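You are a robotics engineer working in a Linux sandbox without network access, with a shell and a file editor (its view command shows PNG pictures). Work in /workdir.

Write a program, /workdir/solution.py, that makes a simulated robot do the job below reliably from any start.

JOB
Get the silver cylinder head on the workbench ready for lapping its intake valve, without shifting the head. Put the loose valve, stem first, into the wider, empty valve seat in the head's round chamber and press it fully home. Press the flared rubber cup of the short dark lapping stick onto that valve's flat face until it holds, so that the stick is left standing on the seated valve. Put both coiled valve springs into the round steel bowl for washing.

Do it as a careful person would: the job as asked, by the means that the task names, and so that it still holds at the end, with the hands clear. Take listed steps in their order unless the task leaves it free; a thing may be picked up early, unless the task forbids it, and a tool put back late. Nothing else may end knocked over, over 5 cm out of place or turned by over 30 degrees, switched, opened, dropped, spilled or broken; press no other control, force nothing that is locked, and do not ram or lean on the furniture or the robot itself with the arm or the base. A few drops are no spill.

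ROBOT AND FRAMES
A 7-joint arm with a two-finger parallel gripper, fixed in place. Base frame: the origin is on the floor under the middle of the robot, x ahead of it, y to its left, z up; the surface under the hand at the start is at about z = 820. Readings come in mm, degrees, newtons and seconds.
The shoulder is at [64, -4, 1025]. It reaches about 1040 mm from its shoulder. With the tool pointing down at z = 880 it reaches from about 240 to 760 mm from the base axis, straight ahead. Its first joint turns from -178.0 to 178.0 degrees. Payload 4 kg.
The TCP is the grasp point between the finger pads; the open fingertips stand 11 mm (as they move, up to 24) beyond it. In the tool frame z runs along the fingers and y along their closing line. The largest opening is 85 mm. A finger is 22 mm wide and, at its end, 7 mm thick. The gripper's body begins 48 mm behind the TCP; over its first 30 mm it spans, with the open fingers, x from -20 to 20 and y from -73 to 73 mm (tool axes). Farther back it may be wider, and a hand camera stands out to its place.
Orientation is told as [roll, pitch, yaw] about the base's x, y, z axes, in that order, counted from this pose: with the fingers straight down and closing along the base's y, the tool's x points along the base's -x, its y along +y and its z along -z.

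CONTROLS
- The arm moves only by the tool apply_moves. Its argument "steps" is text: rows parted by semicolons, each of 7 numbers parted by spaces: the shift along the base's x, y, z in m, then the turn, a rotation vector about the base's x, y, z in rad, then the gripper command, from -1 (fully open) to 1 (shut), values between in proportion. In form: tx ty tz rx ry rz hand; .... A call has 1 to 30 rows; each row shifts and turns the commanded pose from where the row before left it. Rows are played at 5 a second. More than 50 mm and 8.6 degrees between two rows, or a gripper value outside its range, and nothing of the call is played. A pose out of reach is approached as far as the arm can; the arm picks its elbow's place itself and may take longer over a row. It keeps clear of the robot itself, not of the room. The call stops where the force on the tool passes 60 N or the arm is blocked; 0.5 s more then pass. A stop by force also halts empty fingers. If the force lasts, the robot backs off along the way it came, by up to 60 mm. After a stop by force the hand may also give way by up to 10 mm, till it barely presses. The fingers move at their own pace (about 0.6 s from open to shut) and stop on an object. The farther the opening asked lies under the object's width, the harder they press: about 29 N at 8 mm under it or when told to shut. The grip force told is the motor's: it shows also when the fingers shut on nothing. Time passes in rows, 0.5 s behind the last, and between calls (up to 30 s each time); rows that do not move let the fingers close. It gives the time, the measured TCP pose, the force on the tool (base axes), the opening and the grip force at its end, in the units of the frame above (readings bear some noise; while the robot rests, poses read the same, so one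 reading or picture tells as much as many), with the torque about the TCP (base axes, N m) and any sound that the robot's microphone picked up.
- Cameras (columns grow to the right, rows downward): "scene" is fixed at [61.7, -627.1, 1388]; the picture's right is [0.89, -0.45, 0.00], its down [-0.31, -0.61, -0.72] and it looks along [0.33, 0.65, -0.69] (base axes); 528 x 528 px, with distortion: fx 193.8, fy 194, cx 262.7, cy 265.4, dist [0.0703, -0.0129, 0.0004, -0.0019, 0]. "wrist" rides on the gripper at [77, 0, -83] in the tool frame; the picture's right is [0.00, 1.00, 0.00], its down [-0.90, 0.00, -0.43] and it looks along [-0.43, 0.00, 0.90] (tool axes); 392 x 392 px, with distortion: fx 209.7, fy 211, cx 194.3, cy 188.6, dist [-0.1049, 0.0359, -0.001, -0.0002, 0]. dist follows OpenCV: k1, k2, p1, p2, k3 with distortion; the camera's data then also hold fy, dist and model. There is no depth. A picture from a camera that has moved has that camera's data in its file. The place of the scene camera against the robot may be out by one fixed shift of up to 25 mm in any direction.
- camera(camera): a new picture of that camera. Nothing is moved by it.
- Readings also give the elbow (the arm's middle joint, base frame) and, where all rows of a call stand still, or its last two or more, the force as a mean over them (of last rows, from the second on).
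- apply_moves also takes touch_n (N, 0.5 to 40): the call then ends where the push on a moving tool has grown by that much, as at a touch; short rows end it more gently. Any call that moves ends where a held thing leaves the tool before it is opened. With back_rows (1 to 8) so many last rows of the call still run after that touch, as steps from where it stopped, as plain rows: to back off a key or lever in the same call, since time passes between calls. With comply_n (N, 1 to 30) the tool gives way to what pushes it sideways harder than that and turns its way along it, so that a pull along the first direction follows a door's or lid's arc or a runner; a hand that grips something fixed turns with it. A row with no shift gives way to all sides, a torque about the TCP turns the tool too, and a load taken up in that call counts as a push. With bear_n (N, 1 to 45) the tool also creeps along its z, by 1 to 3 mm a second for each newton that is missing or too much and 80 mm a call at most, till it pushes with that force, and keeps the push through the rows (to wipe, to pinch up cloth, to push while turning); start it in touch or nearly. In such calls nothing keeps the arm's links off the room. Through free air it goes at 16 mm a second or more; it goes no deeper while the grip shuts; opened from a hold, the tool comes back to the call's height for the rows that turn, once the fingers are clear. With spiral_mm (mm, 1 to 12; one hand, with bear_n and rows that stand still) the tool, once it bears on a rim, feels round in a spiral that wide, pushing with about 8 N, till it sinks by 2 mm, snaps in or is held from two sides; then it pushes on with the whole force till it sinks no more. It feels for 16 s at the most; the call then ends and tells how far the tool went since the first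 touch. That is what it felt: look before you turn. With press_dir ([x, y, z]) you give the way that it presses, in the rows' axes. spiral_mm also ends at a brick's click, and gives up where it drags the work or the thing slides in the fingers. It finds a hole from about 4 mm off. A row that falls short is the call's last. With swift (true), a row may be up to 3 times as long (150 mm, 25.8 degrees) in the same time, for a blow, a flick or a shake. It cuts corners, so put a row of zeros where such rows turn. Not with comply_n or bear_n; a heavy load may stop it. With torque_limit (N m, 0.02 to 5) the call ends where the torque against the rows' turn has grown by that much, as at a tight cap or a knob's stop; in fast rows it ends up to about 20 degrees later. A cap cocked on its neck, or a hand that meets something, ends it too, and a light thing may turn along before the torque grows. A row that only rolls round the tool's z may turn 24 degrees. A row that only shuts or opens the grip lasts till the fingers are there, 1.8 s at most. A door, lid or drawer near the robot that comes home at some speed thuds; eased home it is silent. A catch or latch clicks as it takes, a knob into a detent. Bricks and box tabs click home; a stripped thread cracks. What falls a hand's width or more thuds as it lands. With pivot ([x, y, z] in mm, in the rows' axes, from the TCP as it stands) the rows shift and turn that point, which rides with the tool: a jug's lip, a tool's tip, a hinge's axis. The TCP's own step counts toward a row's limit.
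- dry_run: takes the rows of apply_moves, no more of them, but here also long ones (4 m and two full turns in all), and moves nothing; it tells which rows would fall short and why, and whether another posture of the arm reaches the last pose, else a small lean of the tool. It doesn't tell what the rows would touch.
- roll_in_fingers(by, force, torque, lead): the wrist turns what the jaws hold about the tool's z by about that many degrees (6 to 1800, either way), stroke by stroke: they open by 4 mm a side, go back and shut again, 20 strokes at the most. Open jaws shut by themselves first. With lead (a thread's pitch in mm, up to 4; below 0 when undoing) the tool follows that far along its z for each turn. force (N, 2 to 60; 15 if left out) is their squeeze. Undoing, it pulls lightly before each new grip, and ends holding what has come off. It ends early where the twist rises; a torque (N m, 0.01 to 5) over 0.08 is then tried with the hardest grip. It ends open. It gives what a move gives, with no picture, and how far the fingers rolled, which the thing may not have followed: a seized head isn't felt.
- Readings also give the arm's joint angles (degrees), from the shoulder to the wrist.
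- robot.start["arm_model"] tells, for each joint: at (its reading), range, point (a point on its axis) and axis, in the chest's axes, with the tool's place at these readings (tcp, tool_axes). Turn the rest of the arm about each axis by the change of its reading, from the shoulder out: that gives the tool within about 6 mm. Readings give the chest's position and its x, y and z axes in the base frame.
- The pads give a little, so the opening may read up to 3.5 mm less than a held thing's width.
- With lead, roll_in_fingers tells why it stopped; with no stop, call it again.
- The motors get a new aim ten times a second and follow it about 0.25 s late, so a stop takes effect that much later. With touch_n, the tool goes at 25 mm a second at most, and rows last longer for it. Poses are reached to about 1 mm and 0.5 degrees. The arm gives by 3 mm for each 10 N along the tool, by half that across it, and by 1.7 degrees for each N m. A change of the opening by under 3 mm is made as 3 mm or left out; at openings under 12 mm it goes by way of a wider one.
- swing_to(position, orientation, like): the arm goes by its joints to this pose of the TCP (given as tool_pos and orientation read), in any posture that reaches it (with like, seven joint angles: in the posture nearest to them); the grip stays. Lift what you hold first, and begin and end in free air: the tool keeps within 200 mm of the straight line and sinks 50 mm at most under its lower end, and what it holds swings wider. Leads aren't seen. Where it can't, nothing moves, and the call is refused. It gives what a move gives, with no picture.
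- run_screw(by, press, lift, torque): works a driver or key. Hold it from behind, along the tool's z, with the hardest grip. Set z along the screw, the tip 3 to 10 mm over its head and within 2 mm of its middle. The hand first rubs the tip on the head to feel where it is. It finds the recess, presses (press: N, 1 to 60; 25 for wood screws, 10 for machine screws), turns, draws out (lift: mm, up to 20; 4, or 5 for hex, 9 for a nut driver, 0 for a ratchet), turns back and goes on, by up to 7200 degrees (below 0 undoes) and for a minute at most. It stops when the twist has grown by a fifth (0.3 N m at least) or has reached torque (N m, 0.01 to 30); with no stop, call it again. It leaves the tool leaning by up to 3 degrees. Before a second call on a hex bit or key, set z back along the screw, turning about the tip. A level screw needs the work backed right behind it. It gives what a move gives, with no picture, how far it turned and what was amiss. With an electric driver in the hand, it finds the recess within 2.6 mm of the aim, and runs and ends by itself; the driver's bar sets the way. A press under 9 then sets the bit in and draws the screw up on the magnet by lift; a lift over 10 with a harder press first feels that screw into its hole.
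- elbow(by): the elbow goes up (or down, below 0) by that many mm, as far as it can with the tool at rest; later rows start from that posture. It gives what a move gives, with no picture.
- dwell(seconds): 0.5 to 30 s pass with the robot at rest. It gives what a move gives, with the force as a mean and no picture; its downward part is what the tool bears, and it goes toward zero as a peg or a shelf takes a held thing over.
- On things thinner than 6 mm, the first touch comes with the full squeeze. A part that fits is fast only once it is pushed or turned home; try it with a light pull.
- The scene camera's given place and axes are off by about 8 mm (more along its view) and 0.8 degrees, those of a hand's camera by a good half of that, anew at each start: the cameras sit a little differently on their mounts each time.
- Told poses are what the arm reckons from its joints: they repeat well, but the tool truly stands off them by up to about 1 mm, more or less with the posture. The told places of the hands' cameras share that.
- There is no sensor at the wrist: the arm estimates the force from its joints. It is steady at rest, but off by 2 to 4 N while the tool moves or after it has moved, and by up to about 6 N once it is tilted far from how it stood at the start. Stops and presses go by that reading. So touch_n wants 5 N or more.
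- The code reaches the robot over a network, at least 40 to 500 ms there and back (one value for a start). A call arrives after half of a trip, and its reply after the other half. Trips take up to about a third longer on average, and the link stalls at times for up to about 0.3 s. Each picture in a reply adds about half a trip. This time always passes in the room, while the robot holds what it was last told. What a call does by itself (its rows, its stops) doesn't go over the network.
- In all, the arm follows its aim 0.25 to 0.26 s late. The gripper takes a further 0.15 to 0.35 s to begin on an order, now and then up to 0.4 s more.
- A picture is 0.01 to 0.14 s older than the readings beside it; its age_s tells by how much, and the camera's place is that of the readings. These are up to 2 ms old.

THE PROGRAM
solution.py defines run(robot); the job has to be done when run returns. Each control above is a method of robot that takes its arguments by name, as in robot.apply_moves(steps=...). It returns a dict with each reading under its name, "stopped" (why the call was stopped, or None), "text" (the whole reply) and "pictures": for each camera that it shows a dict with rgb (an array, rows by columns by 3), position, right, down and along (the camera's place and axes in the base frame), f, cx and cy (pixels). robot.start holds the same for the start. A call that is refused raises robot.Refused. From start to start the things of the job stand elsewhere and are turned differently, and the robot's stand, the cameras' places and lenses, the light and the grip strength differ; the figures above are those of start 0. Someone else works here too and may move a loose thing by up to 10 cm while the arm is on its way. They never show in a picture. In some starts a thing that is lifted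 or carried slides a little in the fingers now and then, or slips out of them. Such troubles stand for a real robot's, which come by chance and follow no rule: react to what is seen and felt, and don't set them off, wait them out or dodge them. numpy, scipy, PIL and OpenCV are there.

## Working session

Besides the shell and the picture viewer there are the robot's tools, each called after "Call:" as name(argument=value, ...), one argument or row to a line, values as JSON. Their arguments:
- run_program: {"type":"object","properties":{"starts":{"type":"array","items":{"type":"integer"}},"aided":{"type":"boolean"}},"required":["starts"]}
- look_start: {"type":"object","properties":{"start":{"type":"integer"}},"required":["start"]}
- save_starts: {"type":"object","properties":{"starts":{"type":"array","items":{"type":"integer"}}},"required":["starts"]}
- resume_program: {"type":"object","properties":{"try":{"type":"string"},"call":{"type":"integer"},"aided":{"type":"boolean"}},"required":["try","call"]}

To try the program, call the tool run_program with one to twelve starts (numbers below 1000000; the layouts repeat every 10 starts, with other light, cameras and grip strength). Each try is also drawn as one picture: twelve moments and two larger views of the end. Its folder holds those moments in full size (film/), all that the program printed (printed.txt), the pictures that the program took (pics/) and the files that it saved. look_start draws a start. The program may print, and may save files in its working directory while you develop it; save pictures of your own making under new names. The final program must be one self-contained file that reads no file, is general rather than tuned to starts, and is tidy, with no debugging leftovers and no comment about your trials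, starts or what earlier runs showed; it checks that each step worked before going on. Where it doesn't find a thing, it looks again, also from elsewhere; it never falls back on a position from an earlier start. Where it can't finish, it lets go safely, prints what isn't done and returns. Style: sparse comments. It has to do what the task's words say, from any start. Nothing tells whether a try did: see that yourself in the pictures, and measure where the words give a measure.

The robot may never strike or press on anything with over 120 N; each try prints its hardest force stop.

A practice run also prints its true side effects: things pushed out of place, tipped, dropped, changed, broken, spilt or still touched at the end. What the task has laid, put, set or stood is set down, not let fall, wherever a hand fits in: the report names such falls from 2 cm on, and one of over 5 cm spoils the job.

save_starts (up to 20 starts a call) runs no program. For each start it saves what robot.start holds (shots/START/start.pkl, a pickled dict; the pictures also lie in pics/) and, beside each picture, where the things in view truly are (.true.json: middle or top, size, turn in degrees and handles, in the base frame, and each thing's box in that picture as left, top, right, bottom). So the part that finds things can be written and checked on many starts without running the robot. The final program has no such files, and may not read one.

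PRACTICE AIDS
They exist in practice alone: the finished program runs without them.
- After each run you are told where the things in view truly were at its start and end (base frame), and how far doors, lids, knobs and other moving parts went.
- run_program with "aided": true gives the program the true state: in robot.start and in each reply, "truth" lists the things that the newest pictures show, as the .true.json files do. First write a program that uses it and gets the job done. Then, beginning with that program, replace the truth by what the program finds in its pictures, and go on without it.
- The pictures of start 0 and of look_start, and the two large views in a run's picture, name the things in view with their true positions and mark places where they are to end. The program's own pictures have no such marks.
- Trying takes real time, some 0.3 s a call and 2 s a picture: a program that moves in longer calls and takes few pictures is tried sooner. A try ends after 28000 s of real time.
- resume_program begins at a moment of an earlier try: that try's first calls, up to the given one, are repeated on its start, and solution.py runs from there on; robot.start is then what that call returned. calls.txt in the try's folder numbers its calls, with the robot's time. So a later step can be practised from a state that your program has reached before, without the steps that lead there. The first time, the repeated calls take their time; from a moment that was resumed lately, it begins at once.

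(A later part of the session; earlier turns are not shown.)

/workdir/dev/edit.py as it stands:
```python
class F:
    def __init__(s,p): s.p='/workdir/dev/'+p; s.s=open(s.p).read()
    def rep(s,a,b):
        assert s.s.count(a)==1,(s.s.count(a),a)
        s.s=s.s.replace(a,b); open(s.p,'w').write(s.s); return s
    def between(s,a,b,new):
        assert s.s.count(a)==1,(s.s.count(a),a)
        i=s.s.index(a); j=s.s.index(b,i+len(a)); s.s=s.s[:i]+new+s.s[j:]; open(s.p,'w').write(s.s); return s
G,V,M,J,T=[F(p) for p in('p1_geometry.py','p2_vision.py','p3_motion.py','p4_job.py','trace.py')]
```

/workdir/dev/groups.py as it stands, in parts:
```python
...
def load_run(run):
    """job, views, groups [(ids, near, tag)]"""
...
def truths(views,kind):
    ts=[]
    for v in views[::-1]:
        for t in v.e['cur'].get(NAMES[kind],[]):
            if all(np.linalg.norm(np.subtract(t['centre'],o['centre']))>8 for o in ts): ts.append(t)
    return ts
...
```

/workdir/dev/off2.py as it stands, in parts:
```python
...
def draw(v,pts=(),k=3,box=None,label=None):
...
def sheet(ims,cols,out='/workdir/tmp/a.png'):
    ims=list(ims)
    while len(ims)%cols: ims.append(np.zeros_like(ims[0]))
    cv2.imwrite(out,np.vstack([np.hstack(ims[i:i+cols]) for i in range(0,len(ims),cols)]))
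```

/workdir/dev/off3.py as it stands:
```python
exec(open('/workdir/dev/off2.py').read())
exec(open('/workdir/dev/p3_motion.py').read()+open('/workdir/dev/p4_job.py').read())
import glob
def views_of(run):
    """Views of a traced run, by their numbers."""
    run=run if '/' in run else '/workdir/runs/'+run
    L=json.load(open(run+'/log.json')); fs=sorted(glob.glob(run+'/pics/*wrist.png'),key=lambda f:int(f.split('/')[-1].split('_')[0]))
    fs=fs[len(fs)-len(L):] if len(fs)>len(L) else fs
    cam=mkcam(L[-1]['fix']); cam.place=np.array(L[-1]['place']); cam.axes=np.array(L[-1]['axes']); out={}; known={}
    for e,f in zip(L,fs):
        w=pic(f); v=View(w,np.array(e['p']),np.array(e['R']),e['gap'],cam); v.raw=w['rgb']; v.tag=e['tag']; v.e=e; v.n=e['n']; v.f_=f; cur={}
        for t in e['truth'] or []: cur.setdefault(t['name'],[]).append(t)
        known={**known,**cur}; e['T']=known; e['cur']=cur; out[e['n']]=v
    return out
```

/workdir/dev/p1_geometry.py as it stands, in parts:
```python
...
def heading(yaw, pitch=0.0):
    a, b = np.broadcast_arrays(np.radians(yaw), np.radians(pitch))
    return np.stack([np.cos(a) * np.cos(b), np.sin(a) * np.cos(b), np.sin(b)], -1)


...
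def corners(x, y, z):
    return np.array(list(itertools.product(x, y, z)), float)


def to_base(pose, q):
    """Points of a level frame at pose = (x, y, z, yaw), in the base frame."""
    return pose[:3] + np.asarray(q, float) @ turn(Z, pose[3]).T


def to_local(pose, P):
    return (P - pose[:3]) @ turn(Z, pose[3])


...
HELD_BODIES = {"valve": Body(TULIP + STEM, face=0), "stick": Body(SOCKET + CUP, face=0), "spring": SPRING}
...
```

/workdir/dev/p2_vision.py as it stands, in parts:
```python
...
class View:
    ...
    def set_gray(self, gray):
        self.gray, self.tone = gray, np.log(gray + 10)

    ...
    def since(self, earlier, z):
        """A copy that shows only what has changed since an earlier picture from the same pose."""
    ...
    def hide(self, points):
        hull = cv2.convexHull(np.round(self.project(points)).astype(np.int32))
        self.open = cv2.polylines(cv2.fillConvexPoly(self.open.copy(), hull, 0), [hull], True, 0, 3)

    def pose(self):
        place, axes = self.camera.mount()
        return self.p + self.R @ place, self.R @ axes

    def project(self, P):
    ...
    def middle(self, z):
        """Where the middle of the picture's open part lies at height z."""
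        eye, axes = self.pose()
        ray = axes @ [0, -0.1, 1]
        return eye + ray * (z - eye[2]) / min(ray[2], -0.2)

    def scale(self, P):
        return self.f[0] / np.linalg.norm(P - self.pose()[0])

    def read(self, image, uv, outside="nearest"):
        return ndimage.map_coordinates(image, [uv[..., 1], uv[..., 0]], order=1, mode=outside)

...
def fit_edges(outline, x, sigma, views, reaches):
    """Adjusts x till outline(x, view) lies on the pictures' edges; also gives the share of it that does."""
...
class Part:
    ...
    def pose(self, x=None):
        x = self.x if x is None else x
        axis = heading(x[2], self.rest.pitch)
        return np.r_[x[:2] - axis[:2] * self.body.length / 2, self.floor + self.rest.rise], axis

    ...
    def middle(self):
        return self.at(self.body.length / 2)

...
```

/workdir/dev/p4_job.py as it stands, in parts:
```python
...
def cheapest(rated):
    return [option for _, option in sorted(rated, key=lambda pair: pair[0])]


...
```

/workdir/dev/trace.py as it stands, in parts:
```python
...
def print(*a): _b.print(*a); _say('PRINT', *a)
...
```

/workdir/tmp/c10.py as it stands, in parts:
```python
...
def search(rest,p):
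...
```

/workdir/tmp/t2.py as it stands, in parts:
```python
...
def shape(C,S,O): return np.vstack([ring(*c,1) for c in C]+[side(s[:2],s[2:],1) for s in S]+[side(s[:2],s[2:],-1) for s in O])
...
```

Call:
run_program(
  starts=[130,131,132,133,134,135,136,137,138,139,140,141],
  aided=true,
)

```text
start 130: the program ran to its end; ended at 194 s after 101 calls; force stops 0; side effects: bench lapping stick tipped; picture: runs/025_start130/film.png
truly, at the start (base frame, mm): intake valve middle [571.0, -403.0, 827.0], turned 105.0 degrees; intake valve guide top [523.0, -243.0, 834.0], turned -180.0 degrees; valve spring middle [390.0, -620.0, 840.0], turned 90.0 degrees; steel wash bowl middle [309.0, -171.0, 850.0], turned -26.0 degrees; valve spring middle [378.0, -585.0, 840.0], turned 130.0 degrees
truly, at the end (base frame, mm): intake valve middle [508.0, -246.0, 906.0], turned 81.0 degrees; valve spring middle [390.0, -620.0, 840.0], turned 90.0 degrees; steel wash bowl middle [309.0, -171.0, 850.0], turned -26.0 degrees; valve spring middle [378.0, -585.0, 840.0], turned 130.0 degrees; lapping stick middle [504.0, -228.0, 910.0], turned 52.0 degrees; exhaust valve middle [523.0, -217.0, 867.0], turned -180.0 degrees; cylinder head middle [534.0, -235.0, 865.0], turned -180.0 degrees; tube cap middle [628.0, -109.0, 830.0], turned 115.0 degrees; valve paste tube middle [620.0, -80.0, 829.0], turned 115.0 degrees; spring retainer middle [390.0, -500.0, 826.0], turned 90.0 degrees; spring retainer middle [420.0, -530.0, 826.0], turned 90.0 degrees; wire brush middle [492.0, 9.0, 828.0], turned 70.0 degrees; steel valve tray middle [400.0, -560.0, 842.0], turned 96.0 degrees; oil can middle [280.0, 50.0, 913.0], turned -110.0 degrees
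cpu 53 pics 27

start 131: the program ran to its end; ended at 193 s after 98 calls; force stops 0; side effects: bench lapping stick tipped; picture: runs/025_start131/film.png
truly, at the start (base frame, mm): intake valve middle [688.0, 190.0, 827.0], turned 150.0 degrees; valve spring middle [714.0, -92.0, 840.0], turned 135.0 degrees; steel wash bowl middle [393.0, 21.0, 850.0], turned 74.0 degrees; valve spring middle [681.0, -76.0, 840.0], turned 175.0 degrees; exhaust valve middle [524.0, 287.0, 867.0], turned -135.0 degrees; cylinder head middle [544.0, 282.0, 865.0], turned -135.0 degrees; oil can middle [163.0, 304.0, 913.0], turned -65.0 degrees; wire brush middle [341.0, 424.0, 828.0], turned 115.0 degrees; tube cap middle [521.0, 437.0, 830.0], turned 160.0 degrees; valve paste tube middle [495.0, 452.0, 829.0], turned 160.0 degrees
truly, at the end (base frame, mm): intake valve middle [555.0, 54.0, 828.0], turned 86.0 degrees; valve spring middle [714.0, -92.0, 840.0], turned 135.0 degrees; steel wash bowl middle [393.0, 21.0, 850.0], turned 74.0 degrees; valve spring middle [681.0, -76.0, 840.0], turned 175.0 degrees; lapping stick middle [519.0, 257.0, 913.0], turned -55.0 degrees; exhaust valve middle [524.0, 287.0, 867.0], turned -135.0 degrees; cylinder head middle [544.0, 282.0, 865.0], turned -135.0 degrees; tube cap middle [521.0, 437.0, 830.0], turned 160.0 degrees; valve paste tube middle [495.0, 452.0, 829.0], turned 160.0 degrees; spring retainer middle [629.0, -7.0, 826.0], turned 135.0 degrees; spring retainer middle [672.0, -7.0, 826.0], turned 135.0 degrees; wire brush middle [341.0, 424.0, 828.0], turned 115.0 degrees; steel valve tray middle [679.0, -42.0, 842.0], turned 141.0 degrees; oil can middle [163.0, 304.0, 913.0], turned -65.0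 degrees
truly, parts that move: left workbench drawer slides from 0 (shut) to 320 (open) mm: 0 at the start, 0 to 0 on the way, 0 at the end
cpu 46 pics 26

start 132: the program ran to its end; ended at 218 s after 98 calls; force stops 0; side effects: bench intake valve on the floor; picture: runs/025_start132/film.png
truly, at the start (base frame, mm): intake valve middle [688.0, 190.0, 827.0], turned 150.0 degrees; valve spring middle [714.0, -92.0, 840.0], turned 135.0 degrees; steel wash bowl middle [395.0, 109.0, 850.0], turned -69.0 degrees; valve spring middle [681.0, -76.0, 840.0], turned 175.0 degrees; oil can middle [162.0, 304.0, 913.0], turned -65.0 degrees; wire brush middle [341.0, 424.0, 828.0], turned 115.0 degrees; exhaust valve middle [524.0, 287.0, 867.0], turned -135.0 degrees; cylinder head middle [544.0, 282.0, 865.0], turned -135.0 degrees; funnel middle [28.0, 467.0, 882.0], turned 135.0 degrees; valve paste tube middle [495.0, 452.0, 829.0], turned 160.0 degrees; tube cap middle [521.0, 437.0, 830.0], turned 160.0 degrees
truly, at the end (base frame, mm): intake valve guide top [542.0, 268.0, 834.0], turned -135.0 degrees; valve spring middle [714.0, -92.0, 840.0], turned 135.0 degrees; steel wash bowl middle [395.0, 109.0, 850.0], turned -69.0 degrees; valve spring middle [681.0, -76.0, 840.0], turned 175.0 degrees; lapping stick middle [558.0, 300.0, 943.0], turned 126.0 degrees; exhaust valve middle [524.0, 287.0, 867.0], turned -135.0 degrees; cylinder head middle [544.0, 282.0, 865.0], turned -135.0 degrees; tube cap middle [521.0, 437.0, 830.0], turned 160.0 degrees; valve paste tube middle [495.0, 452.0, 829.0], turned 160.0 degrees; spring retainer middle [629.0, -7.0, 826.0], turned 135.0 degrees; spring retainer middle [672.0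, -7.0, 826.0], turned 135.0 degrees; wire brush middle [341.0, 424.0, 828.0], turned 115.0 degrees; steel valve tray middle [679.0, -42.0, 842.0], turned 141.0 degrees; oil can middle [162.0, 304.0, 913.0], turned -65.0 degrees
truly, parts that move: left workbench drawer slides from 0 (shut) to 320 (open) mm: 0 at the start, 0 to 0 on the way, 0 at the end
cpu 46 pics 26

start 133: the program ran to its end; ended at 193 s after 96 calls; force stops 0; side effects: bench lapping stick tipped; picture: runs/025_start133/film.png
truly, at the start (base frame, mm): intake valve middle [724.0, 225.0, 827.0], turned 150.0 degrees; intake valve guide top [577.0, 304.0, 834.0], turned -135.0 degrees; valve spring middle [750.0, -57.0, 840.0], turned 135.0 degrees; steel wash bowl middle [441.0, 149.0, 850.0], turned -130.0 degrees; valve spring middle [716.0, -40.0, 840.0], turned 175.0 degrees; spring retainer middle [665.0, 28.0, 826.0], turned 135.0 degrees; steel valve tray middle [714.0, -7.0, 842.0], turned 141.0 degrees; spring retainer middle [707.0, 28.0, 826.0], turned 135.0 degrees; torch middle [771.0, -248.0, 842.0], turned 150.0 degrees
truly, at the end (base frame, mm): intake valve middle [570.0, 292.0, 905.0], turned 59.0 degrees; valve spring middle [750.0, -57.0, 840.0], turned 135.0 degrees; steel wash bowl middle [441.0, 149.0, 850.0], turned -130.0 degrees; valve spring middle [716.0, -40.0, 840.0], turned 175.0 degrees; lapping stick middle [591.0, 287.0, 914.0], turned 36.0 degrees; exhaust valve middle [559.0, 322.0, 867.0], turned -135.0 degrees; cylinder head middle [579.0, 317.0, 865.0], turned -135.0 degrees; tube cap middle [556.0, 473.0, 830.0], turned 160.0 degrees; valve paste tube middle [531.0, 488.0, 829.0], turned 160.0 degrees; spring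 retainer middle [665.0, 28.0, 826.0], turned 135.0 degrees; spring retainer middle [707.0, 28.0, 826.0], turned 135.0 degrees; wire brush middle [377.0, 460.0, 828.0], turned 115.0 degrees; steel valve tray middle [714.0, -7.0, 842.0], turned 141.0 degrees; oil can middle [198.0, 340.0, 913.0], turned -65.0 degrees
cpu 49 pics 26

start 134: the program ran to its end; ended at 206 s after 101 calls; force stops 0; side effects: bench lapping stick tipped; picture: runs/025_start134/film.png
truly, at the start (base frame, mm): intake valve middle [571.0, -353.0, 827.0], turned 105.0 degrees; valve spring middle [390.0, -570.0, 840.0], turned 90.0 degrees; steel wash bowl middle [318.0, -165.0, 850.0], turned 111.0 degrees; valve spring middle [378.0, -535.0, 840.0], turned 130.0 degrees; exhaust valve middle [523.0, -168.0, 867.0], turned -180.0 degrees; cylinder head middle [534.0, -185.0, 865.0], turned 180.0 degrees; oil can middle [280.0, 100.0, 913.0], turned -110.0 degrees; wire brush middle [492.0, 59.0, 828.0], turned 70.0 degrees
truly, at the end (base frame, mm): intake valve middle [234.0, -313.0, 828.0], turned -94.0 degrees; intake valve guide top [523.0, -194.0, 834.0], turned 180.0 degrees; valve spring middle [390.0, -570.0, 840.0], turned 90.0 degrees; steel wash bowl middle [318.0, -165.0, 850.0], turned 111.0 degrees; valve spring middle [378.0, -535.0, 840.0], turned 130.0 degrees; exhaust valve middle [523.0, -168.0, 867.0], turned 180.0 degrees; cylinder head middle [534.0, -185.0, 865.0], turned 180.0 degrees; tube cap middle [628.0, -59.0, 830.0], turned 115.0 degrees; valve paste tube middle [620.0, -31.0, 829.0], turned 115.0 degrees; spring retainer middle [390.0, -450.0, 826.0], turned 90.0 degrees; spring retainer middle [420.0, -480.0, 826.0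], turned 90.0 degrees; wire brush middle [492.0, 59.0, 828.0], turned 70.0 degrees; steel valve tray middle [400.0, -510.0, 842.0], turned 96.0 degrees; lapping stick middle [791.0, -172.0, 828.0], turned 91.0 degrees; oil can middle [280.0, 100.0, 913.0], turned -110.0 degrees
truly, parts that move: left workbench drawer slides from 0 (shut) to 320 (open) mm: 0 at the start, 0 to 0 on the way, 0 at the end
cpu 53 pics 27

start 135: the program ran to its end; ended at 225 s after 101 calls; force stops 0; side effects: none; picture: runs/025_start135/film.png
truly, at the start (base frame, mm): intake valve middle [571.0, -353.0, 827.0], turned 105.0 degrees; valve spring middle [390.0, -570.0, 840.0], turned 90.0 degrees; steel wash bowl middle [279.0, -233.0, 850.0], turned -128.0 degrees; valve spring middle [378.0, -535.0, 840.0], turned 130.0 degrees; exhaust valve middle [523.0, -167.0, 867.0], turned -180.0 degrees; cylinder head middle [534.0, -185.0, 865.0], turned -180.0 degrees; oil can middle [280.0, 100.0, 913.0], turned -110.0 degrees; spring retainer middle [390.0, -450.0, 826.0], turned 90.0 degrees
truly, at the end (base frame, mm): intake valve middle [344.0, -392.0, 854.0], turned -133.0 degrees; intake valve guide top [523.0, -193.0, 834.0], turned -180.0 degrees; valve spring middle [390.0, -570.0, 840.0], turned 90.0 degrees; steel wash bowl middle [279.0, -233.0, 850.0], turned -128.0 degrees; valve spring middle [378.0, -535.0, 840.0], turned 130.0 degrees; lapping stick middle [551.0, -183.0, 943.0], turned 89.0 degrees; exhaust valve middle [523.0, -167.0, 867.0], turned -180.0 degrees; cylinder head middle [534.0, -185.0, 865.0], turned -180.0 degrees; tube cap middle [628.0, -59.0, 830.0], turned 115.0 degrees; valve paste tube middle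 [620.0, -30.0, 829.0], turned 115.0 degrees; spring retainer middle [390.0, -450.0, 826.0], turned 90.0 degrees; spring retainer middle [420.0, -480.0, 826.0], turned 90.0 degrees; wire brush middle [492.0, 59.0, 828.0], turned 70.0 degrees; steel valve tray middle [400.0, -510.0, 842.0], turned 96.0 degrees; oil can middle [280.0, 100.0, 913.0], turned -110.0 degrees
truly, parts that move: left workbench drawer slides from 0 (shut) to 320 (open) mm: 0 at the start, 0 to 0 on the way, 0 at the end
cpu 52 pics 27

start 136: the program ran to its end; ended at 239 s after 101 calls; force stops 0; side effects: none; picture: runs/025_start136/film.png
truly, at the start (base frame, mm): intake valve middle [571.0, -353.0, 827.0], turned 105.0 degrees; valve spring middle [390.0, -570.0, 840.0], turned 90.0 degrees; steel wash bowl middle [332.0, -169.0, 850.0], turned -172.0 degrees; valve spring middle [378.0, -535.0, 840.0], turned 130.0 degrees; exhaust valve middle [523.0, -168.0, 867.0], turned -180.0 degrees; cylinder head middle [534.0, -185.0, 865.0], turned 180.0 degrees; spring retainer middle [390.0, -450.0, 826.0], turned 90.0 degrees; spring retainer middle [420.0, -480.0, 826.0], turned 90.0 degrees; steel valve tray middle [400.0, -510.0, 842.0], turned 96.0 degrees; lapping stick middle [700.0, -330.0, 853.0], turned 90.0 degrees; valve paste tube middle [620.0, -31.0, 829.0], turned 115.0 degrees; wire brush middle [492.0, 59.0, 828.0], turned 70.0 degrees; oil can middle [280.0, 100.0, 913.0], turned -110.0 degrees
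truly, at the end (base frame, mm): intake valve middle [392.0, -292.0, 828.0], turned 110.0 degrees; intake valve guide top [523.0, -194.0, 834.0], turned 180.0 degrees; valve spring middle [390.0, -570.0, 840.0], turned 90.0 degrees; steel wash bowl middle [332.0, -169.0, 850.0], turned -172.0 degrees; valve spring middle [378.0, -535.0, 840.0], turned 130.0 degrees; lapping stick middle [560.0, -180.0, 943.0], turned 87.0 degrees; exhaust valve middle [523.0, -168.0, 867.0], turned -180.0 degrees; cylinder head middle [534.0, -185.0, 865.0], turned 180.0 degrees; tube cap middle [628.0, -59.0, 830.0], turned 115.0 degrees; valve paste tube middle [620.0, -31.0, 829.0], turned 115.0 degrees; spring retainer middle [390.0, -450.0, 826.0], turned 90.0 degrees; spring retainer middle [420.0, -480.0, 826.0], turned 90.0 degrees; wire brush middle [492.0, 59.0, 828.0], turned 70.0 degrees; steel valve tray middle [400.0, -510.0, 842.0], turned 96.0 degrees; oil can middle [280.0, 100.0, 913.0], turned -110.0 degrees
truly, parts that move: left workbench drawer slides from 0 (shut) to 320 (open) mm: 0 at the start, 0 to 0 on the way, 0 at the end
cpu 53 pics 27

start 137: the program ran to its end; ended at 200 s after 91 calls; force stops 0; side effects: bench lapping stick tipped; picture: runs/025_start137/film.png
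truly, at the start (base frame, mm): intake valve middle [571.0, -403.0, 827.0], turned 105.0 degrees; valve spring middle [390.0, -620.0, 840.0], turned 90.0 degrees; steel wash bowl middle [284.0, -297.0, 850.0], turned 35.0 degrees; valve spring middle [378.0, -585.0, 840.0], turned 130.0 degrees; spring retainer middle [390.0, -500.0, 826.0], turned 90.0 degrees; steel valve tray middle [400.0, -560.0, 842.0], turned 96.0 degrees; exhaust valve middle [523.0, -217.0, 867.0], turned -180.0 degrees; spring retainer middle [420.0, -530.0, 826.0], turned 90.0 degrees; oil can middle [280.0, 50.0, 913.0], turned -110.0 degrees; cylinder head middle [534.0, -235.0, 865.0], turned -180.0 degrees
truly, at the end (base frame, mm): intake valve middle [578.0, -398.0, 828.0], turned -126.0 degrees; intake valve guide top [523.0, -243.0, 834.0], turned -180.0 degrees; valve spring middle [390.0, -620.0, 840.0], turned 90.0 degrees; steel wash bowl middle [284.0, -297.0, 850.0], turned 35.0 degrees; valve spring middle [378.0, -585.0, 840.0], turned 130.0 degrees; exhaust valve middle [523.0, -217.0, 867.0], turned -180.0 degrees; cylinder head middle [534.0, -235.0, 865.0], turned -180.0 degrees; lapping stick middle [350.0, -208.0, 828.0], turned 84.0 degrees; tube cap middle [628.0, -109.0, 830.0], turned 115.0 degrees; valve paste tube middle [620.0, -80.0, 829.0], turned 115.0 degrees; spring retainer middle [390.0, -500.0, 826.0], turned 90.0 degrees; spring retainer middle [420.0, -530.0, 826.0], turned 90.0 degrees; wire brush middle [492.0, 9.0, 828.0], turned 70.0 degrees; steel valve tray middle [400.0, -560.0, 842.0], turned 96.0 degrees; oil can middle [280.0, 50.0, 913.0], turned -110.0 degrees
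truly, parts that move: left workbench drawer slides from 0 (shut) to 320 (open) mm: 0 at the start, 0 to 0 on the way, 0 at the end
drop: the valve slipped out of the fingers
cpu 51 pics 24

start 138: the program ran to its end; ended at 198 s after 100 calls; force stops 0; side effects: bench intake valve on the floor; picture: runs/025_start138/film.png
truly, at the start (base frame, mm): intake valve middle [571.0, -353.0, 827.0], turned 105.0 degrees; valve spring middle [390.0, -570.0, 840.0], turned 90.0 degrees; steel wash bowl middle [335.0, -229.0, 850.0], turned -90.0 degrees; valve spring middle [378.0, -535.0, 840.0], turned 130.0 degrees; spring retainer middle [390.0, -450.0, 826.0], turned 90.0 degrees; steel valve tray middle [400.0, -510.0, 842.0], turned 96.0 degrees; spring retainer middle [420.0, -480.0, 826.0], turned 90.0 degrees
truly, at the end (base frame, mm): intake valve guide top [523.0, -193.0, 834.0], turned -180.0 degrees; valve spring middle [390.0, -570.0, 840.0], turned 90.0 degrees; steel wash bowl middle [335.0, -229.0, 850.0], turned -90.0 degrees; valve spring middle [378.0, -535.0, 840.0], turned 130.0 degrees; lapping stick middle [558.0, -181.0, 943.0], turned 89.0 degrees; exhaust valve middle [523.0, -167.0, 867.0], turned -180.0 degrees; cylinder head middle [534.0, -185.0, 865.0], turned -180.0 degrees; tube cap middle [628.0, -59.0, 830.0], turned 115.0 degrees; valve paste tube middle [620.0, -30.0, 829.0], turned 115.0 degrees; spring retainer middle [390.0, -450.0, 826.0], turned 90.0 degrees; spring retainer middle [420.0, -480.0, 826.0], turned 90.0 degrees; wire brush middle [492.0, 59.0, 828.0], turned 70.0 degrees; steel valve tray middle [400.0, -510.0, 842.0], turned 96.0 degrees; oil can middle [280.0, 100.0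, 913.0], turned -110.0 degrees
truly, parts that move: left workbench drawer slides from 0 (shut) to 320 (open) mm: 0 at the start, 0 to 0 on the way, 0 at the end
cpu 55 pics 27

start 139: the program ran to its end; ended at 191 s after 98 calls; force stops 0; side effects: none; picture: runs/025_start139/film.png
truly, at the start (base frame, mm): intake valve middle [688.0, 190.0, 827.0], turned 150.0 degrees; valve spring middle [714.0, -92.0, 840.0], turned 135.0 degrees; steel wash bowl middle [298.0, 114.0, 850.0], turned -72.0 degrees; valve spring middle [681.0, -76.0, 840.0], turned 175.0 degrees; exhaust valve middle [524.0, 287.0, 867.0], turned -135.0 degrees; cylinder head middle [544.0, 282.0, 865.0], turned -135.0 degrees; oil can middle [163.0, 304.0, 913.0], turned -65.0 degrees; wire brush middle [341.0, 424.0, 828.0], turned 115.0 degrees; tube cap middle [521.0, 437.0, 830.0], turned 160.0 degrees; valve paste tube middle [495.0, 452.0, 829.0], turned 160.0 degrees
truly, at the end (base frame, mm): intake valve middle [563.0, -16.0, 828.0], turned 12.0 degrees; intake valve guide top [542.0, 268.0, 834.0], turned -135.0 degrees; valve spring middle [714.0, -92.0, 840.0], turned 135.0 degrees; steel wash bowl middle [298.0, 114.0, 850.0], turned -72.0 degrees; valve spring middle [681.0, -76.0, 840.0], turned 175.0 degrees; lapping stick middle [555.0, 297.0, 943.0], turned 124.0 degrees; exhaust valve middle [524.0, 287.0, 867.0], turned -135.0 degrees; cylinder head middle [544.0, 282.0, 865.0], turned -135.0 degrees; tube cap middle [521.0, 437.0, 830.0], turned 160.0 degrees; valve paste tube middle [495.0, 452.0, 829.0], turned 160.0 degrees; spring retainer middle [629.0, -7.0, 826.0], turned 135.0 degrees; spring retainer middle [672.0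, -7.0, 826.0], turned 135.0 degrees; wire brush middle [341.0, 424.0, 828.0], turned 115.0 degrees; steel valve tray middle [679.0, -42.0, 842.0], turned 141.0 degrees; oil can middle [163.0, 304.0, 913.0], turned -65.0 degrees
truly, parts that move: left workbench drawer slides from 0 (shut) to 320 (open) mm: 0 at the start, 0 to 0 on the way, 0 at the end
cpu 48 pics 26

start 140: the program ran to its end; ended at 208 s after 105 calls; force stops 0; side effects: none; picture: runs/025_start140/film.png
truly, at the start (base frame, mm): intake valve middle [571.0, -403.0, 827.0], turned 105.0 degrees; valve spring middle [390.0, -620.0, 840.0], turned 90.0 degrees; steel wash bowl middle [309.0, -171.0, 850.0], turned -26.0 degrees; valve spring middle [378.0, -585.0, 840.0], turned 130.0 degrees
truly, at the end (base frame, mm): intake valve middle [510.0, -248.0, 905.0], turned 15.0 degrees; valve spring middle [390.0, -620.0, 840.0], turned 90.0 degrees; steel wash bowl middle [309.0, -171.0, 850.0], turned -26.0 degrees; valve spring middle [378.0, -585.0, 840.0], turned 130.0 degrees; lapping stick middle [549.0, -233.0, 943.0], turned 96.0 degrees; exhaust valve middle [523.0, -217.0, 867.0], turned -180.0 degrees; cylinder head middle [534.0, -235.0, 865.0], turned -180.0 degrees; tube cap middle [628.0, -109.0, 830.0], turned 115.0 degrees; valve paste tube middle [620.0, -80.0, 829.0], turned 115.0 degrees; spring retainer middle [390.0, -500.0, 826.0], turned 90.0 degrees; spring retainer middle [420.0, -530.0, 826.0], turned 90.0 degrees; wire brush middle [492.0, 9.0, 828.0], turned 70.0 degrees; steel valve tray middle [400.0, -560.0, 842.0], turned 96.0 degrees; oil can middle [280.0, 50.0, 913.0], turned -110.0 degrees
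cpu 52 pics 27

start 141: the program ran to its end; ended at 190 s after 98 calls; force stops 0; side effects: bench lapping stick tipped; picture: runs/025_start141/film.png
truly, at the start (base frame, mm): intake valve middle [688.0, 190.0, 827.0], turned 150.0 degrees; valve spring middle [714.0, -92.0, 840.0], turned 135.0 degrees; steel wash bowl middle [393.0, 21.0, 850.0], turned 74.0 degrees; valve spring middle [681.0, -76.0, 840.0], turned 175.0 degrees; spring retainer middle [629.0, -7.0, 826.0], turned 135.0 degrees; steel valve tray middle [679.0, -42.0, 842.0], turned 141.0 degrees; spring retainer middle [672.0, -7.0, 826.0], turned 135.0 degrees; torch middle [735.0, -283.0, 842.0], turned 150.0 degrees
truly, at the end (base frame, mm): intake valve middle [425.0, 77.0, 828.0], turned -129.0 degrees; intake valve guide top [542.0, 268.0, 834.0], turned -135.0 degrees; valve spring middle [714.0, -92.0, 840.0], turned 135.0 degrees; steel wash bowl middle [393.0, 21.0, 850.0], turned 74.0 degrees; valve spring middle [681.0, -76.0, 840.0], turned 175.0 degrees; lapping stick middle [501.0, 254.0, 914.0], turned 161.0 degrees; exhaust valve middle [524.0, 287.0, 867.0], turned -135.0 degrees; cylinder head middle [544.0, 282.0, 865.0], turned -135.0 degrees; tube cap middle [521.0, 437.0, 830.0], turned 160.0 degrees; valve paste tube middle [495.0, 452.0, 829.0], turned 160.0 degrees; spring retainer middle [629.0, -7.0, 826.0], turned 135.0 degrees; spring retainer middle [672.0, -7.0, 826.0], turned 135.0 degrees; wire brush middle [341.0, 424.0, 828.0], turned 115.0 degrees; steel valve tray middle [679.0, -42.0, 842.0], turned 141.0 degrees; oil can middle [163.0, 304.0, 913.0], turned -65.0 degrees
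truly, parts that move: left workbench drawer slides from 0 (shut) to 320 (open) mm: 0 at the start, 0 to 0 on the way, 0 at the end
cpu 46 pics 26
```

```bash
cd /workdir; cat > tmp/r2.py <<'EOF'
exec(open('/workdir/dev/groups.py').read())
def again(run):
    job,Vs,groups=load_run(run); out={}
    for l in open('/workdir/runs/'+run+'/trace.txt'):
        m=re.search(r'AGAIN (\w+) \[([V\d, ]+)\] OLD \[([V\d, ]+)\]',l)
        if m: out[m[1]]=[[Vs[int(a[1:])] for a in m[k].split(', ')] for k in (2,3)]
    return job,out
if __name__=='__main__':
  ims=[]
  for s,kind in ((130,'valve'),(133,'valve'),(140,'valve'),(130,'stick'),(131,'stick'),(133,'stick'),(141,'stick'),(135,'stick')):
    job,o=again('025_start%d'%s); new,old=o[kind]; t=truths(new,kind)[0]; print(s,kind,t['centre'],t['tilt'],to_local(job.bench.head,np.array(t['centre'])))
    for v,w in zip(new,old):
        c=v.since(w,job.bench.z); c.raw=(v.raw*(0.45+0.55*c.open[...,None])).astype(np.uint8)
        ims.append(draw(c,k=2,box=(v.project(job.bench.head[:3]),64),label='%d %s'%(s,kind)))
  sheet(ims,6)
EOF
python3 tmp/r2.py
```

```text
130 valve [508.0, -246.0, 906.0] 47 [-15.69 -16.65  -2.96]
133 valve [570.0, 292.0, 905.0] 42 [-14.05 -16.57  -4.48]
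140 valve [510.0, -248.0, 905.0] 41 [-14.68 -17.99  -4.11]
130 stick [504.0, -228.0, 910.0] 70 [-19.7    1.35   1.04]
131 stick [519.0, 257.0, 913.0] 79 [-24.21  -5.16   3.84]
133 stick [591.0, 287.0, 914.0] 90 [ -2.74 -34.96   4.52]
141 stick [501.0, 254.0, 914.0] 91 [-39.46   5.01   4.99]
135 stick [551.0, -183.0, 943.0] 0 [26.55 -2.2  32.95]
```

View /workdir/tmp/a.png

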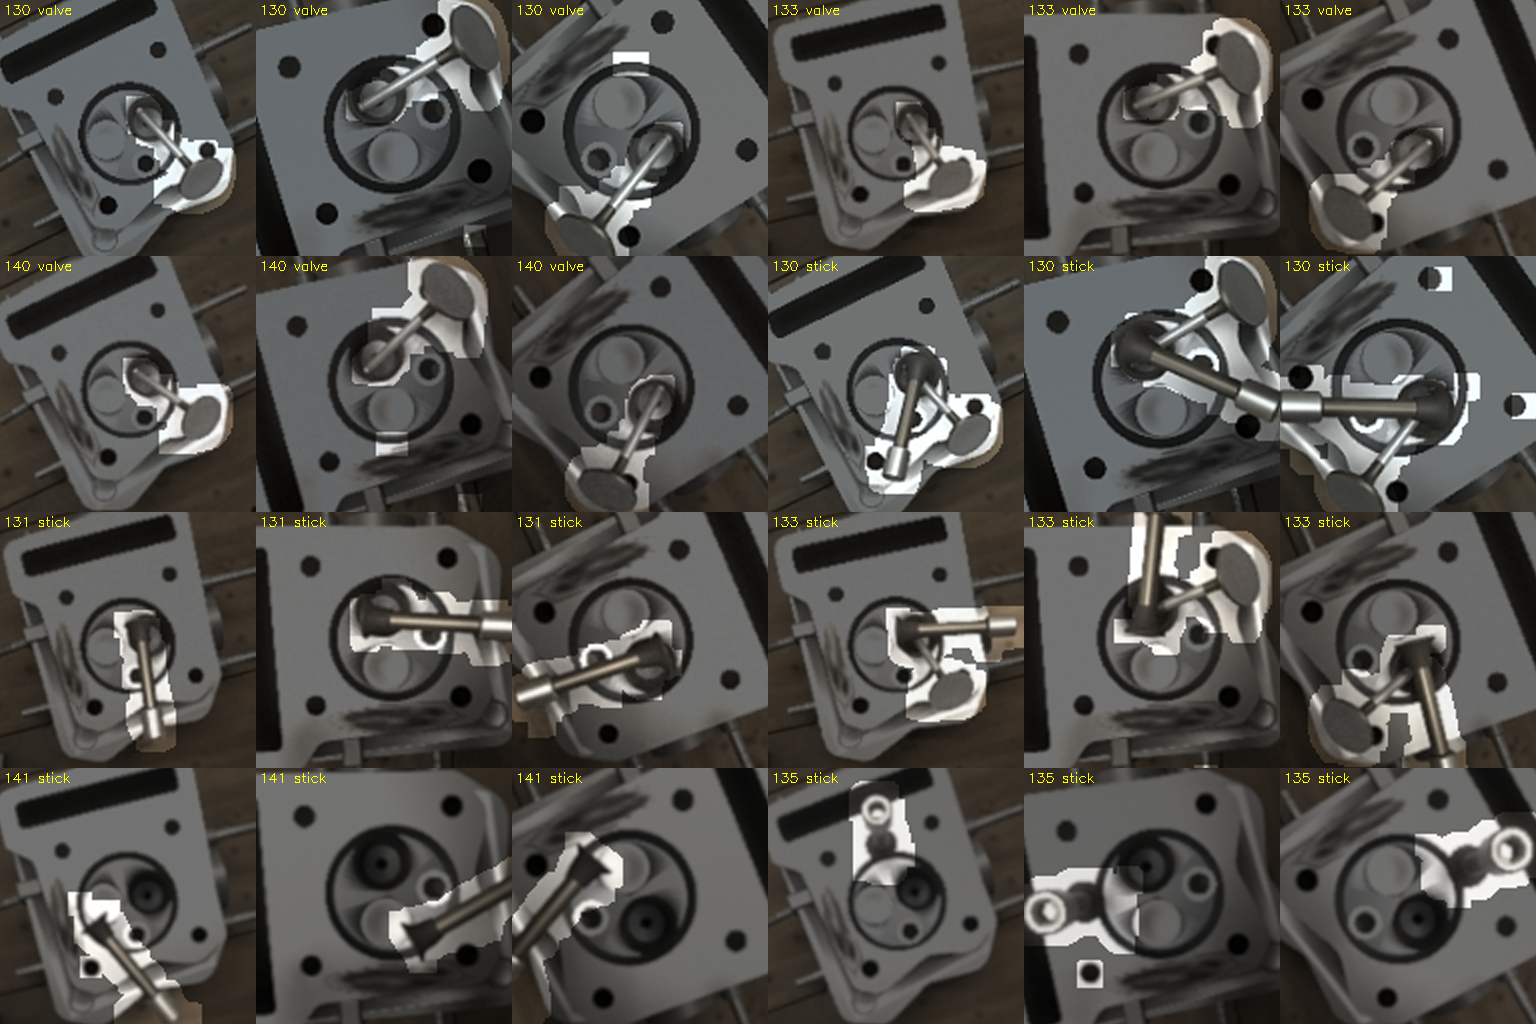

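```bash
cd /workdir; cat > tmp/e4.py <<'EOF'
exec(open('/workdir/dev/edit.py').read())
V.between("    def since(self","    def hide(",'''    def since(self, earlier, z):
        """A copy that is dark where it differs from an earlier picture from the same pose."""
        plane = self.middle(z) + corners((-120, 120), (-120, 120), (0,))
        warp = cv2.getPerspectiveTransform(*(view.project(plane).astype(np.float32) for view in (earlier, self)))
        now, before = (np.log(view.rgb.mean(2) + 10) for view in (self, earlier))
        before = cv2.warpPerspective(before, warp, now.shape[::-1], borderMode=cv2.BORDER_REPLICATE)
        before += np.median(now - before)
        change = now - np.clip(now, ndimage.minimum_filter(before, 3), ndimage.maximum_filter(before, 3))
        view = copy.copy(self)
        view.set_gray(200 * np.exp(-2 * np.abs(change)))
        return view

''')
EOF
python3 tmp/e4.py; cat > tmp/r3.py <<'EOF'
__name__='x'
exec(open('/workdir/tmp/r2.py').read())
def perched(kind, views, head):
    body = HELD_BODIES[kind]
    def light(P):
        return np.mean([view.read(view.gray, view.project(P)) for view in views], 0)
    def outline(x, view):
        axis = heading(x[3], x[4])
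        return body.outline(x[:3] - axis * body.length / 2, axis, view)
    spots = to_base(head, corners(range(-66, 88, 3), range(-60, 62, 3), range(-6, 37, 3)))
    spots = spots[np.argsort(light(spots))[:1500]]
    starts = []
    for yaw, pitch in itertools.product(range(0, 360, 10), (0, -15, -30, -45, -85)):
        along = light(spots[:, None] + np.outer(np.linspace(-0.48, 0.48, 9), heading(yaw, pitch)) * body.length).mean(1)
        starts.append((along.min(), np.r_[spots[along.argmin()], yaw, pitch]))
    fits = [fit_edges(outline, x, (4, 4, 4, 10, 10), views, (8, 6, 4, 3, 2, 2)) for x in cheapest(starts)[:N]]
    return sorted(fits,key=lambda f:-f[1]), outline
N=16
ims=[]
import sys
for s,kind in ((130,'valve'),(133,'valve'),(140,'valve'),(130,'stick'),(131,'stick'),(133,'stick'),(141,'stick'),(135,'stick'),(139,'stick'),(131,'valve'),(134,'stick')):
    job,o=again('025_start%d'%s); new,old=o[kind]; t=truths(new,kind); t=t[0] if t else dict(centre=[0,0,0],tilt=0)
    views=[v.since(w,job.bench.head[2]) for v,w in zip(new,old)]; t0=time.time()
    fits,outline=perched(kind,views,job.bench.head); x,sh=fits[0]
    print(s,kind,'err',x[:3]-t['centre'],x[3:],t['tilt']-90,'share',np.array([f[1] for f in fits[:8]]),'%.1fs'%(time.time()-t0))
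    for c in views[:2]:
        c.raw=np.dstack([c.gray]*3).astype(np.uint8); uv,n,sg=outline(x,c)
        ims.append(draw(c,[(uv[~np.isnan(sg)][::3],(0,255,0))],k=2,box=(c.project(job.bench.head[:3] if t['centre'][2]<880 else np.array(t['centre'])),64),label='%d %s'%(s,kind)))
sheet(ims,6)
EOF
python3 tmp/r3.py
```

```text
130 valve err [-15.58  -2.42  10.8 ] [296.18 -83.61] -43 share [0.39 0.38 0.37 0.36 0.36 0.35 0.34 0.3 ] 6.6s
133 valve err [ -7.97 -10.66  25.65] [341.78 -83.72] -48 share [0.36 0.36 0.35 0.34 0.33 0.31 0.31 0.31] 6.3s
140 valve err [-11.24  -3.94  20.65] [286.81 -84.16] -49 share [0.41 0.41 0.4  0.39 0.39 0.39 0.38 0.38] 7.4s
130 stick err [-11.89 -17.95  11.97] [217.19 -85.84] -20 share [0.29 0.29 0.28 0.26 0.26 0.25 0.25 0.24] 6.5s
131 stick err [ 6.76  2.06 -8.63] [251.64 -85.39] -11 share [0.27 0.26 0.26 0.26 0.26 0.25 0.25 0.25] 7.6s
133 stick err [-30.79 -11.51 -12.36] [268.2  -84.17] 0 share [0.34 0.34 0.33 0.33 0.32 0.29 0.29 0.29] 7.4s
141 stick err [  8.14  26.93 -15.35] [144.18 -84.64] 1 share [0.35 0.35 0.32 0.32 0.32 0.32 0.32 0.31] 6.5s
135 stick err [ -0.19  -0.15 -19.94] [353.54 -80.54] -90 share [0.53 0.53 0.52 0.51 0.51 0.51 0.5  0.5 ] 6.8s
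139 stick err [-3.47 -3.11 -3.06] [ 36.79 -80.58] -90 share [0.66 0.62 0.62 0.62 0.61 0.61 0.6  0.6 ] 6.0s
131 valve err [ 31.66 195.25 104.85] [126.47 -36.03] -9 share [0.06 0.04 0.04 0.04 0.03 0.03 0.03 0.03] 7.5s
134 stick err [-274.54  -40.69   89.04] [219.3 -81.6] 2 share [0.03 0.03 0.02 0.02 0.02 0.02 0.02 0.02] 7.2s
```

View /workdir/tmp/a.png

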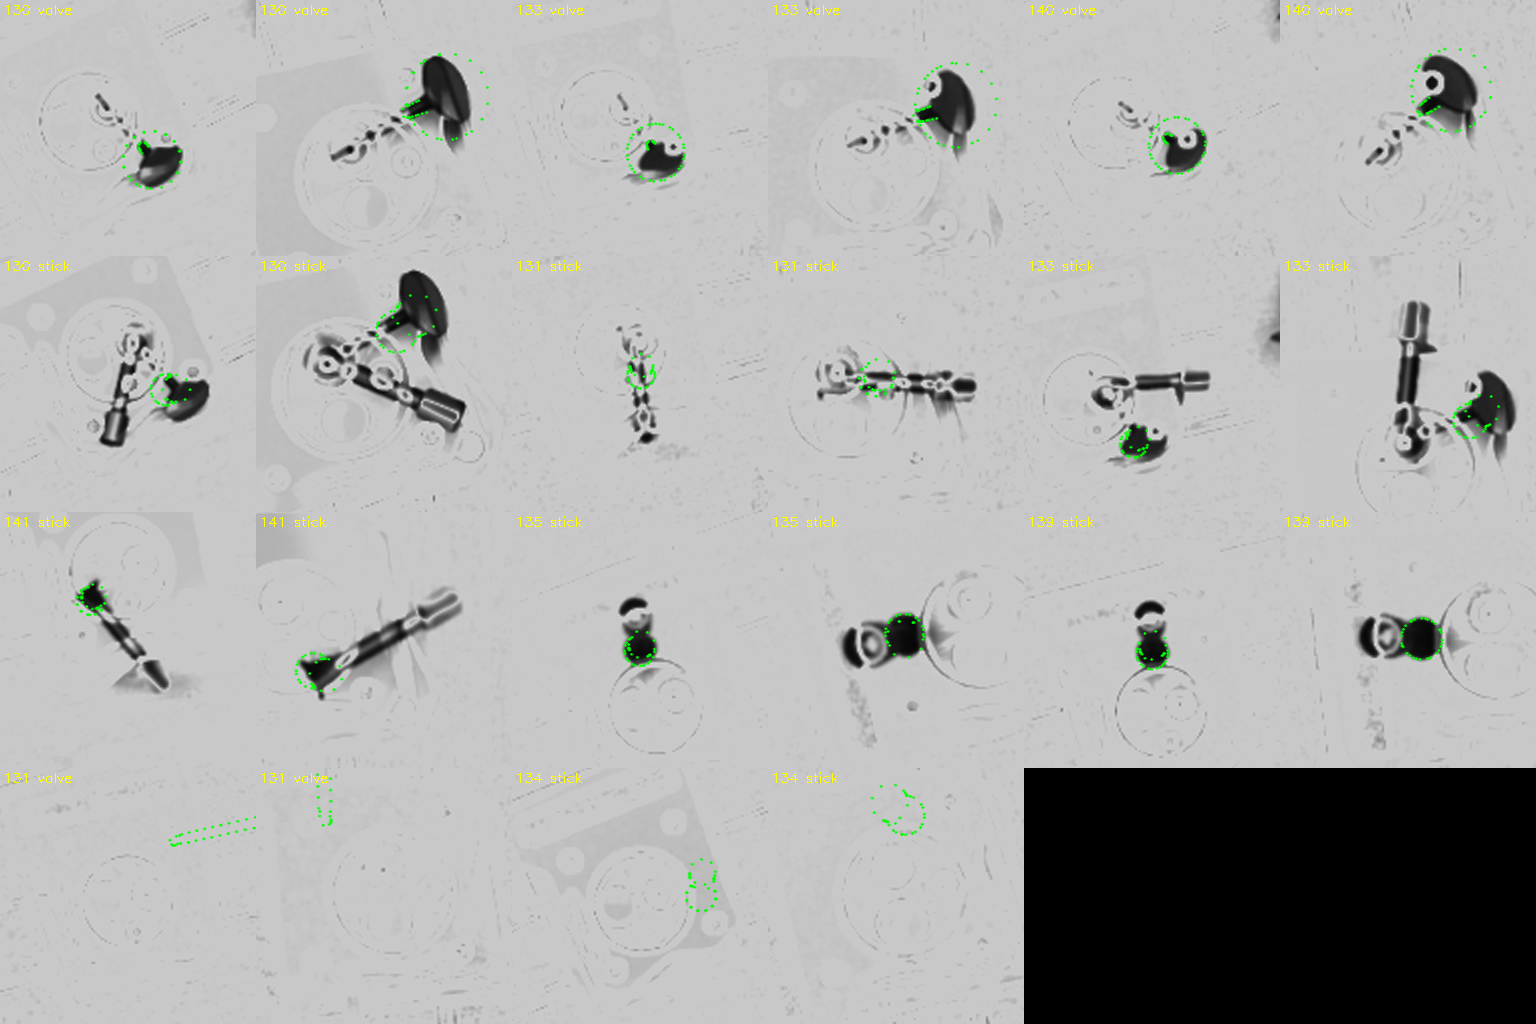

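```bash
cd /workdir; cat > tmp/r4.py <<'EOF'
__name__='x'
exec(open('/workdir/tmp/r2.py').read())
def change(self, earlier, z):
    plane = self.middle(z) + corners((-120, 120), (-120, 120), (0,))
    warp = cv2.getPerspectiveTransform(*(view.project(plane).astype(np.float32) for view in (earlier, self)))
    d = self.tone - cv2.warpPerspective(earlier.tone, warp, self.tone.shape[::-1], borderMode=cv2.BORDER_REPLICATE)
    return np.minimum(np.abs(d - np.median(d)) / 0.4, 1)
def silhouette(body, x, view):
    axis = heading(x[3], x[4])
    around = heading(np.arange(0, 360, 30))[:, :2] @ np.linalg.svd(axis[None])[2][1:]
    rims = view.project(x[:3] + (body.s[:, None, None] - body.length / 2) * axis + body.r[:, None, None] * around)
    mask = np.zeros(view.gray.shape, np.uint8)
    for pair in zip(rims, rims[1:]):
        cv2.fillConvexPoly(mask, cv2.convexHull(np.int32(np.vstack(pair) * 8)), 255, cv2.LINE_AA, 3)
    return mask
TAU=0.4
def perched(kind, views, head):
    body = HELD_BODIES[kind]
    def misfit(x):
        return sum(((TAU - v.change) * silhouette(body, x, v)).sum() / v.scale(head[:3]) ** 2 for v in views) / 255 / len(views)
    spots = to_base(head, corners(range(-66, 88, 3), range(-60, 62, 3), range(-6, 37, 3)))
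    gain=lambda P: np.mean([v.read(v.change, v.project(P)) for v in views], 0)
    spots = spots[np.argsort(-gain(spots))[:2500]]
    starts = []
    for yaw, pitch in itertools.product(range(0, 360, 15), (0, -20, -45, -85)):
        along = gain(spots[:, None] + np.outer(np.linspace(-0.48, 0.48, 9), heading(yaw, pitch)) * body.length).mean(1)
        x=np.r_[spots[along.argmax()], yaw, pitch]
        starts.append((misfit(x), x))
    fits = [optimize.minimize(misfit, x, method="Nelder-Mead", options=dict(initial_simplex=x + np.r_[[np.zeros(5)], np.diag([3, 3, 5, 8, 10])], maxfev=200)) for x in cheapest(starts)[:4]]
    return sorted(fits,key=lambda f:f.fun)
ims=[]
for s,kind in ((130,'valve'),(133,'valve'),(140,'valve'),(130,'stick'),(131,'stick'),(133,'stick'),(141,'stick'),(135,'stick'),(139,'stick'),(131,'valve'),(134,'stick')):
    job,o=again('025_start%d'%s); new,old=o[kind]; t=truths(new,kind); t=t[0] if t else dict(centre=[0,0,0],tilt=0)
    if s in (130,133) and kind=='stick': old=o['valve'][0]
    for v,w in zip(new,old): v.change=change(v,w,job.bench.head[2])
    t0=time.time(); views=new
    fits=perched(kind,views,job.bench.head); x=fits[0].x
    print(s,kind,'err',x[:3]-t['centre'],x[3:],t['tilt']-90,'fun',np.array([f.fun for f in fits]),'%.1fs'%(time.time()-t0))
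    for c in views[:2]:
        c.raw=np.dstack([255-c.change*220]*3).astype(np.uint8); axis=heading(x[3],x[4]); body=HELD_BODIES[kind]; uv,n,sg=body.outline(x[:3]-axis*body.length/2,axis,c)
        ims.append(draw(c,[(uv[~np.isnan(sg)][::3],(0,255,0))],k=2,box=(c.project(job.bench.head[:3] if t['centre'][2]<880 else np.array(t['centre'])),64),label='%d %s'%(s,kind)))
sheet(ims,6)
EOF
python3 tmp/r4.py
```

```text
130 valve err [-0.62  0.84  0.52] [370.8  -46.99] -43 fun [-299.38 -221.74 -220.9  -214.98] 4.6s
133 valve err [-0.52  0.27  0.1 ] [ 59.88 -49.58] -48 fun [-296.68 -239.   -238.91 -238.65] 4.6s
140 valve err [1.12 1.39 3.02] [ 23.59 -51.44] -49 fun [-306.19 -306.1  -246.96 -244.91] 4.1s
130 stick err [-0.21  1.37  2.89] [319.32 -31.35] -20 fun [-289.95 -280.58 -275.   -261.02] 4.2s
131 stick err [-1.25 -0.57  3.2 ] [39.22 11.35] -11 fun [-256.39 -252.39 -251.57 -249.93] 4.6s
133 stick err [-3.46  2.04 10.74] [126.94 -47.99] 0 fun [-279.88 -279.83 -275.64 -270.46] 4.1s
141 stick err [-0.68  0.2  -3.1 ] [70.44 -2.19] 1 fun [-282.26 -282.07 -281.6  -265.63] 4.2s
135 stick err [-1.65 -0.01 10.59] [164.11 -88.32] -90 fun [-293.4  -288.92 -288.63 -262.92] 4.2s
139 stick err [-1.08 -1.28  7.26] [217.5  -88.36] -90 fun [-286.8  -286.2  -283.99 -279.94] 4.8s
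131 valve err [ -8485.74    101.72 -71813.25] [-3047.12  8351.22] -9 fun [0.26 0.29 0.6  0.71] 5.2s
134 stick err [  8843.53   9831.34 -67079.65] [17975.46  -265.03] 2 fun [0.24 0.25 0.91 2.5 ] 4.7s
```

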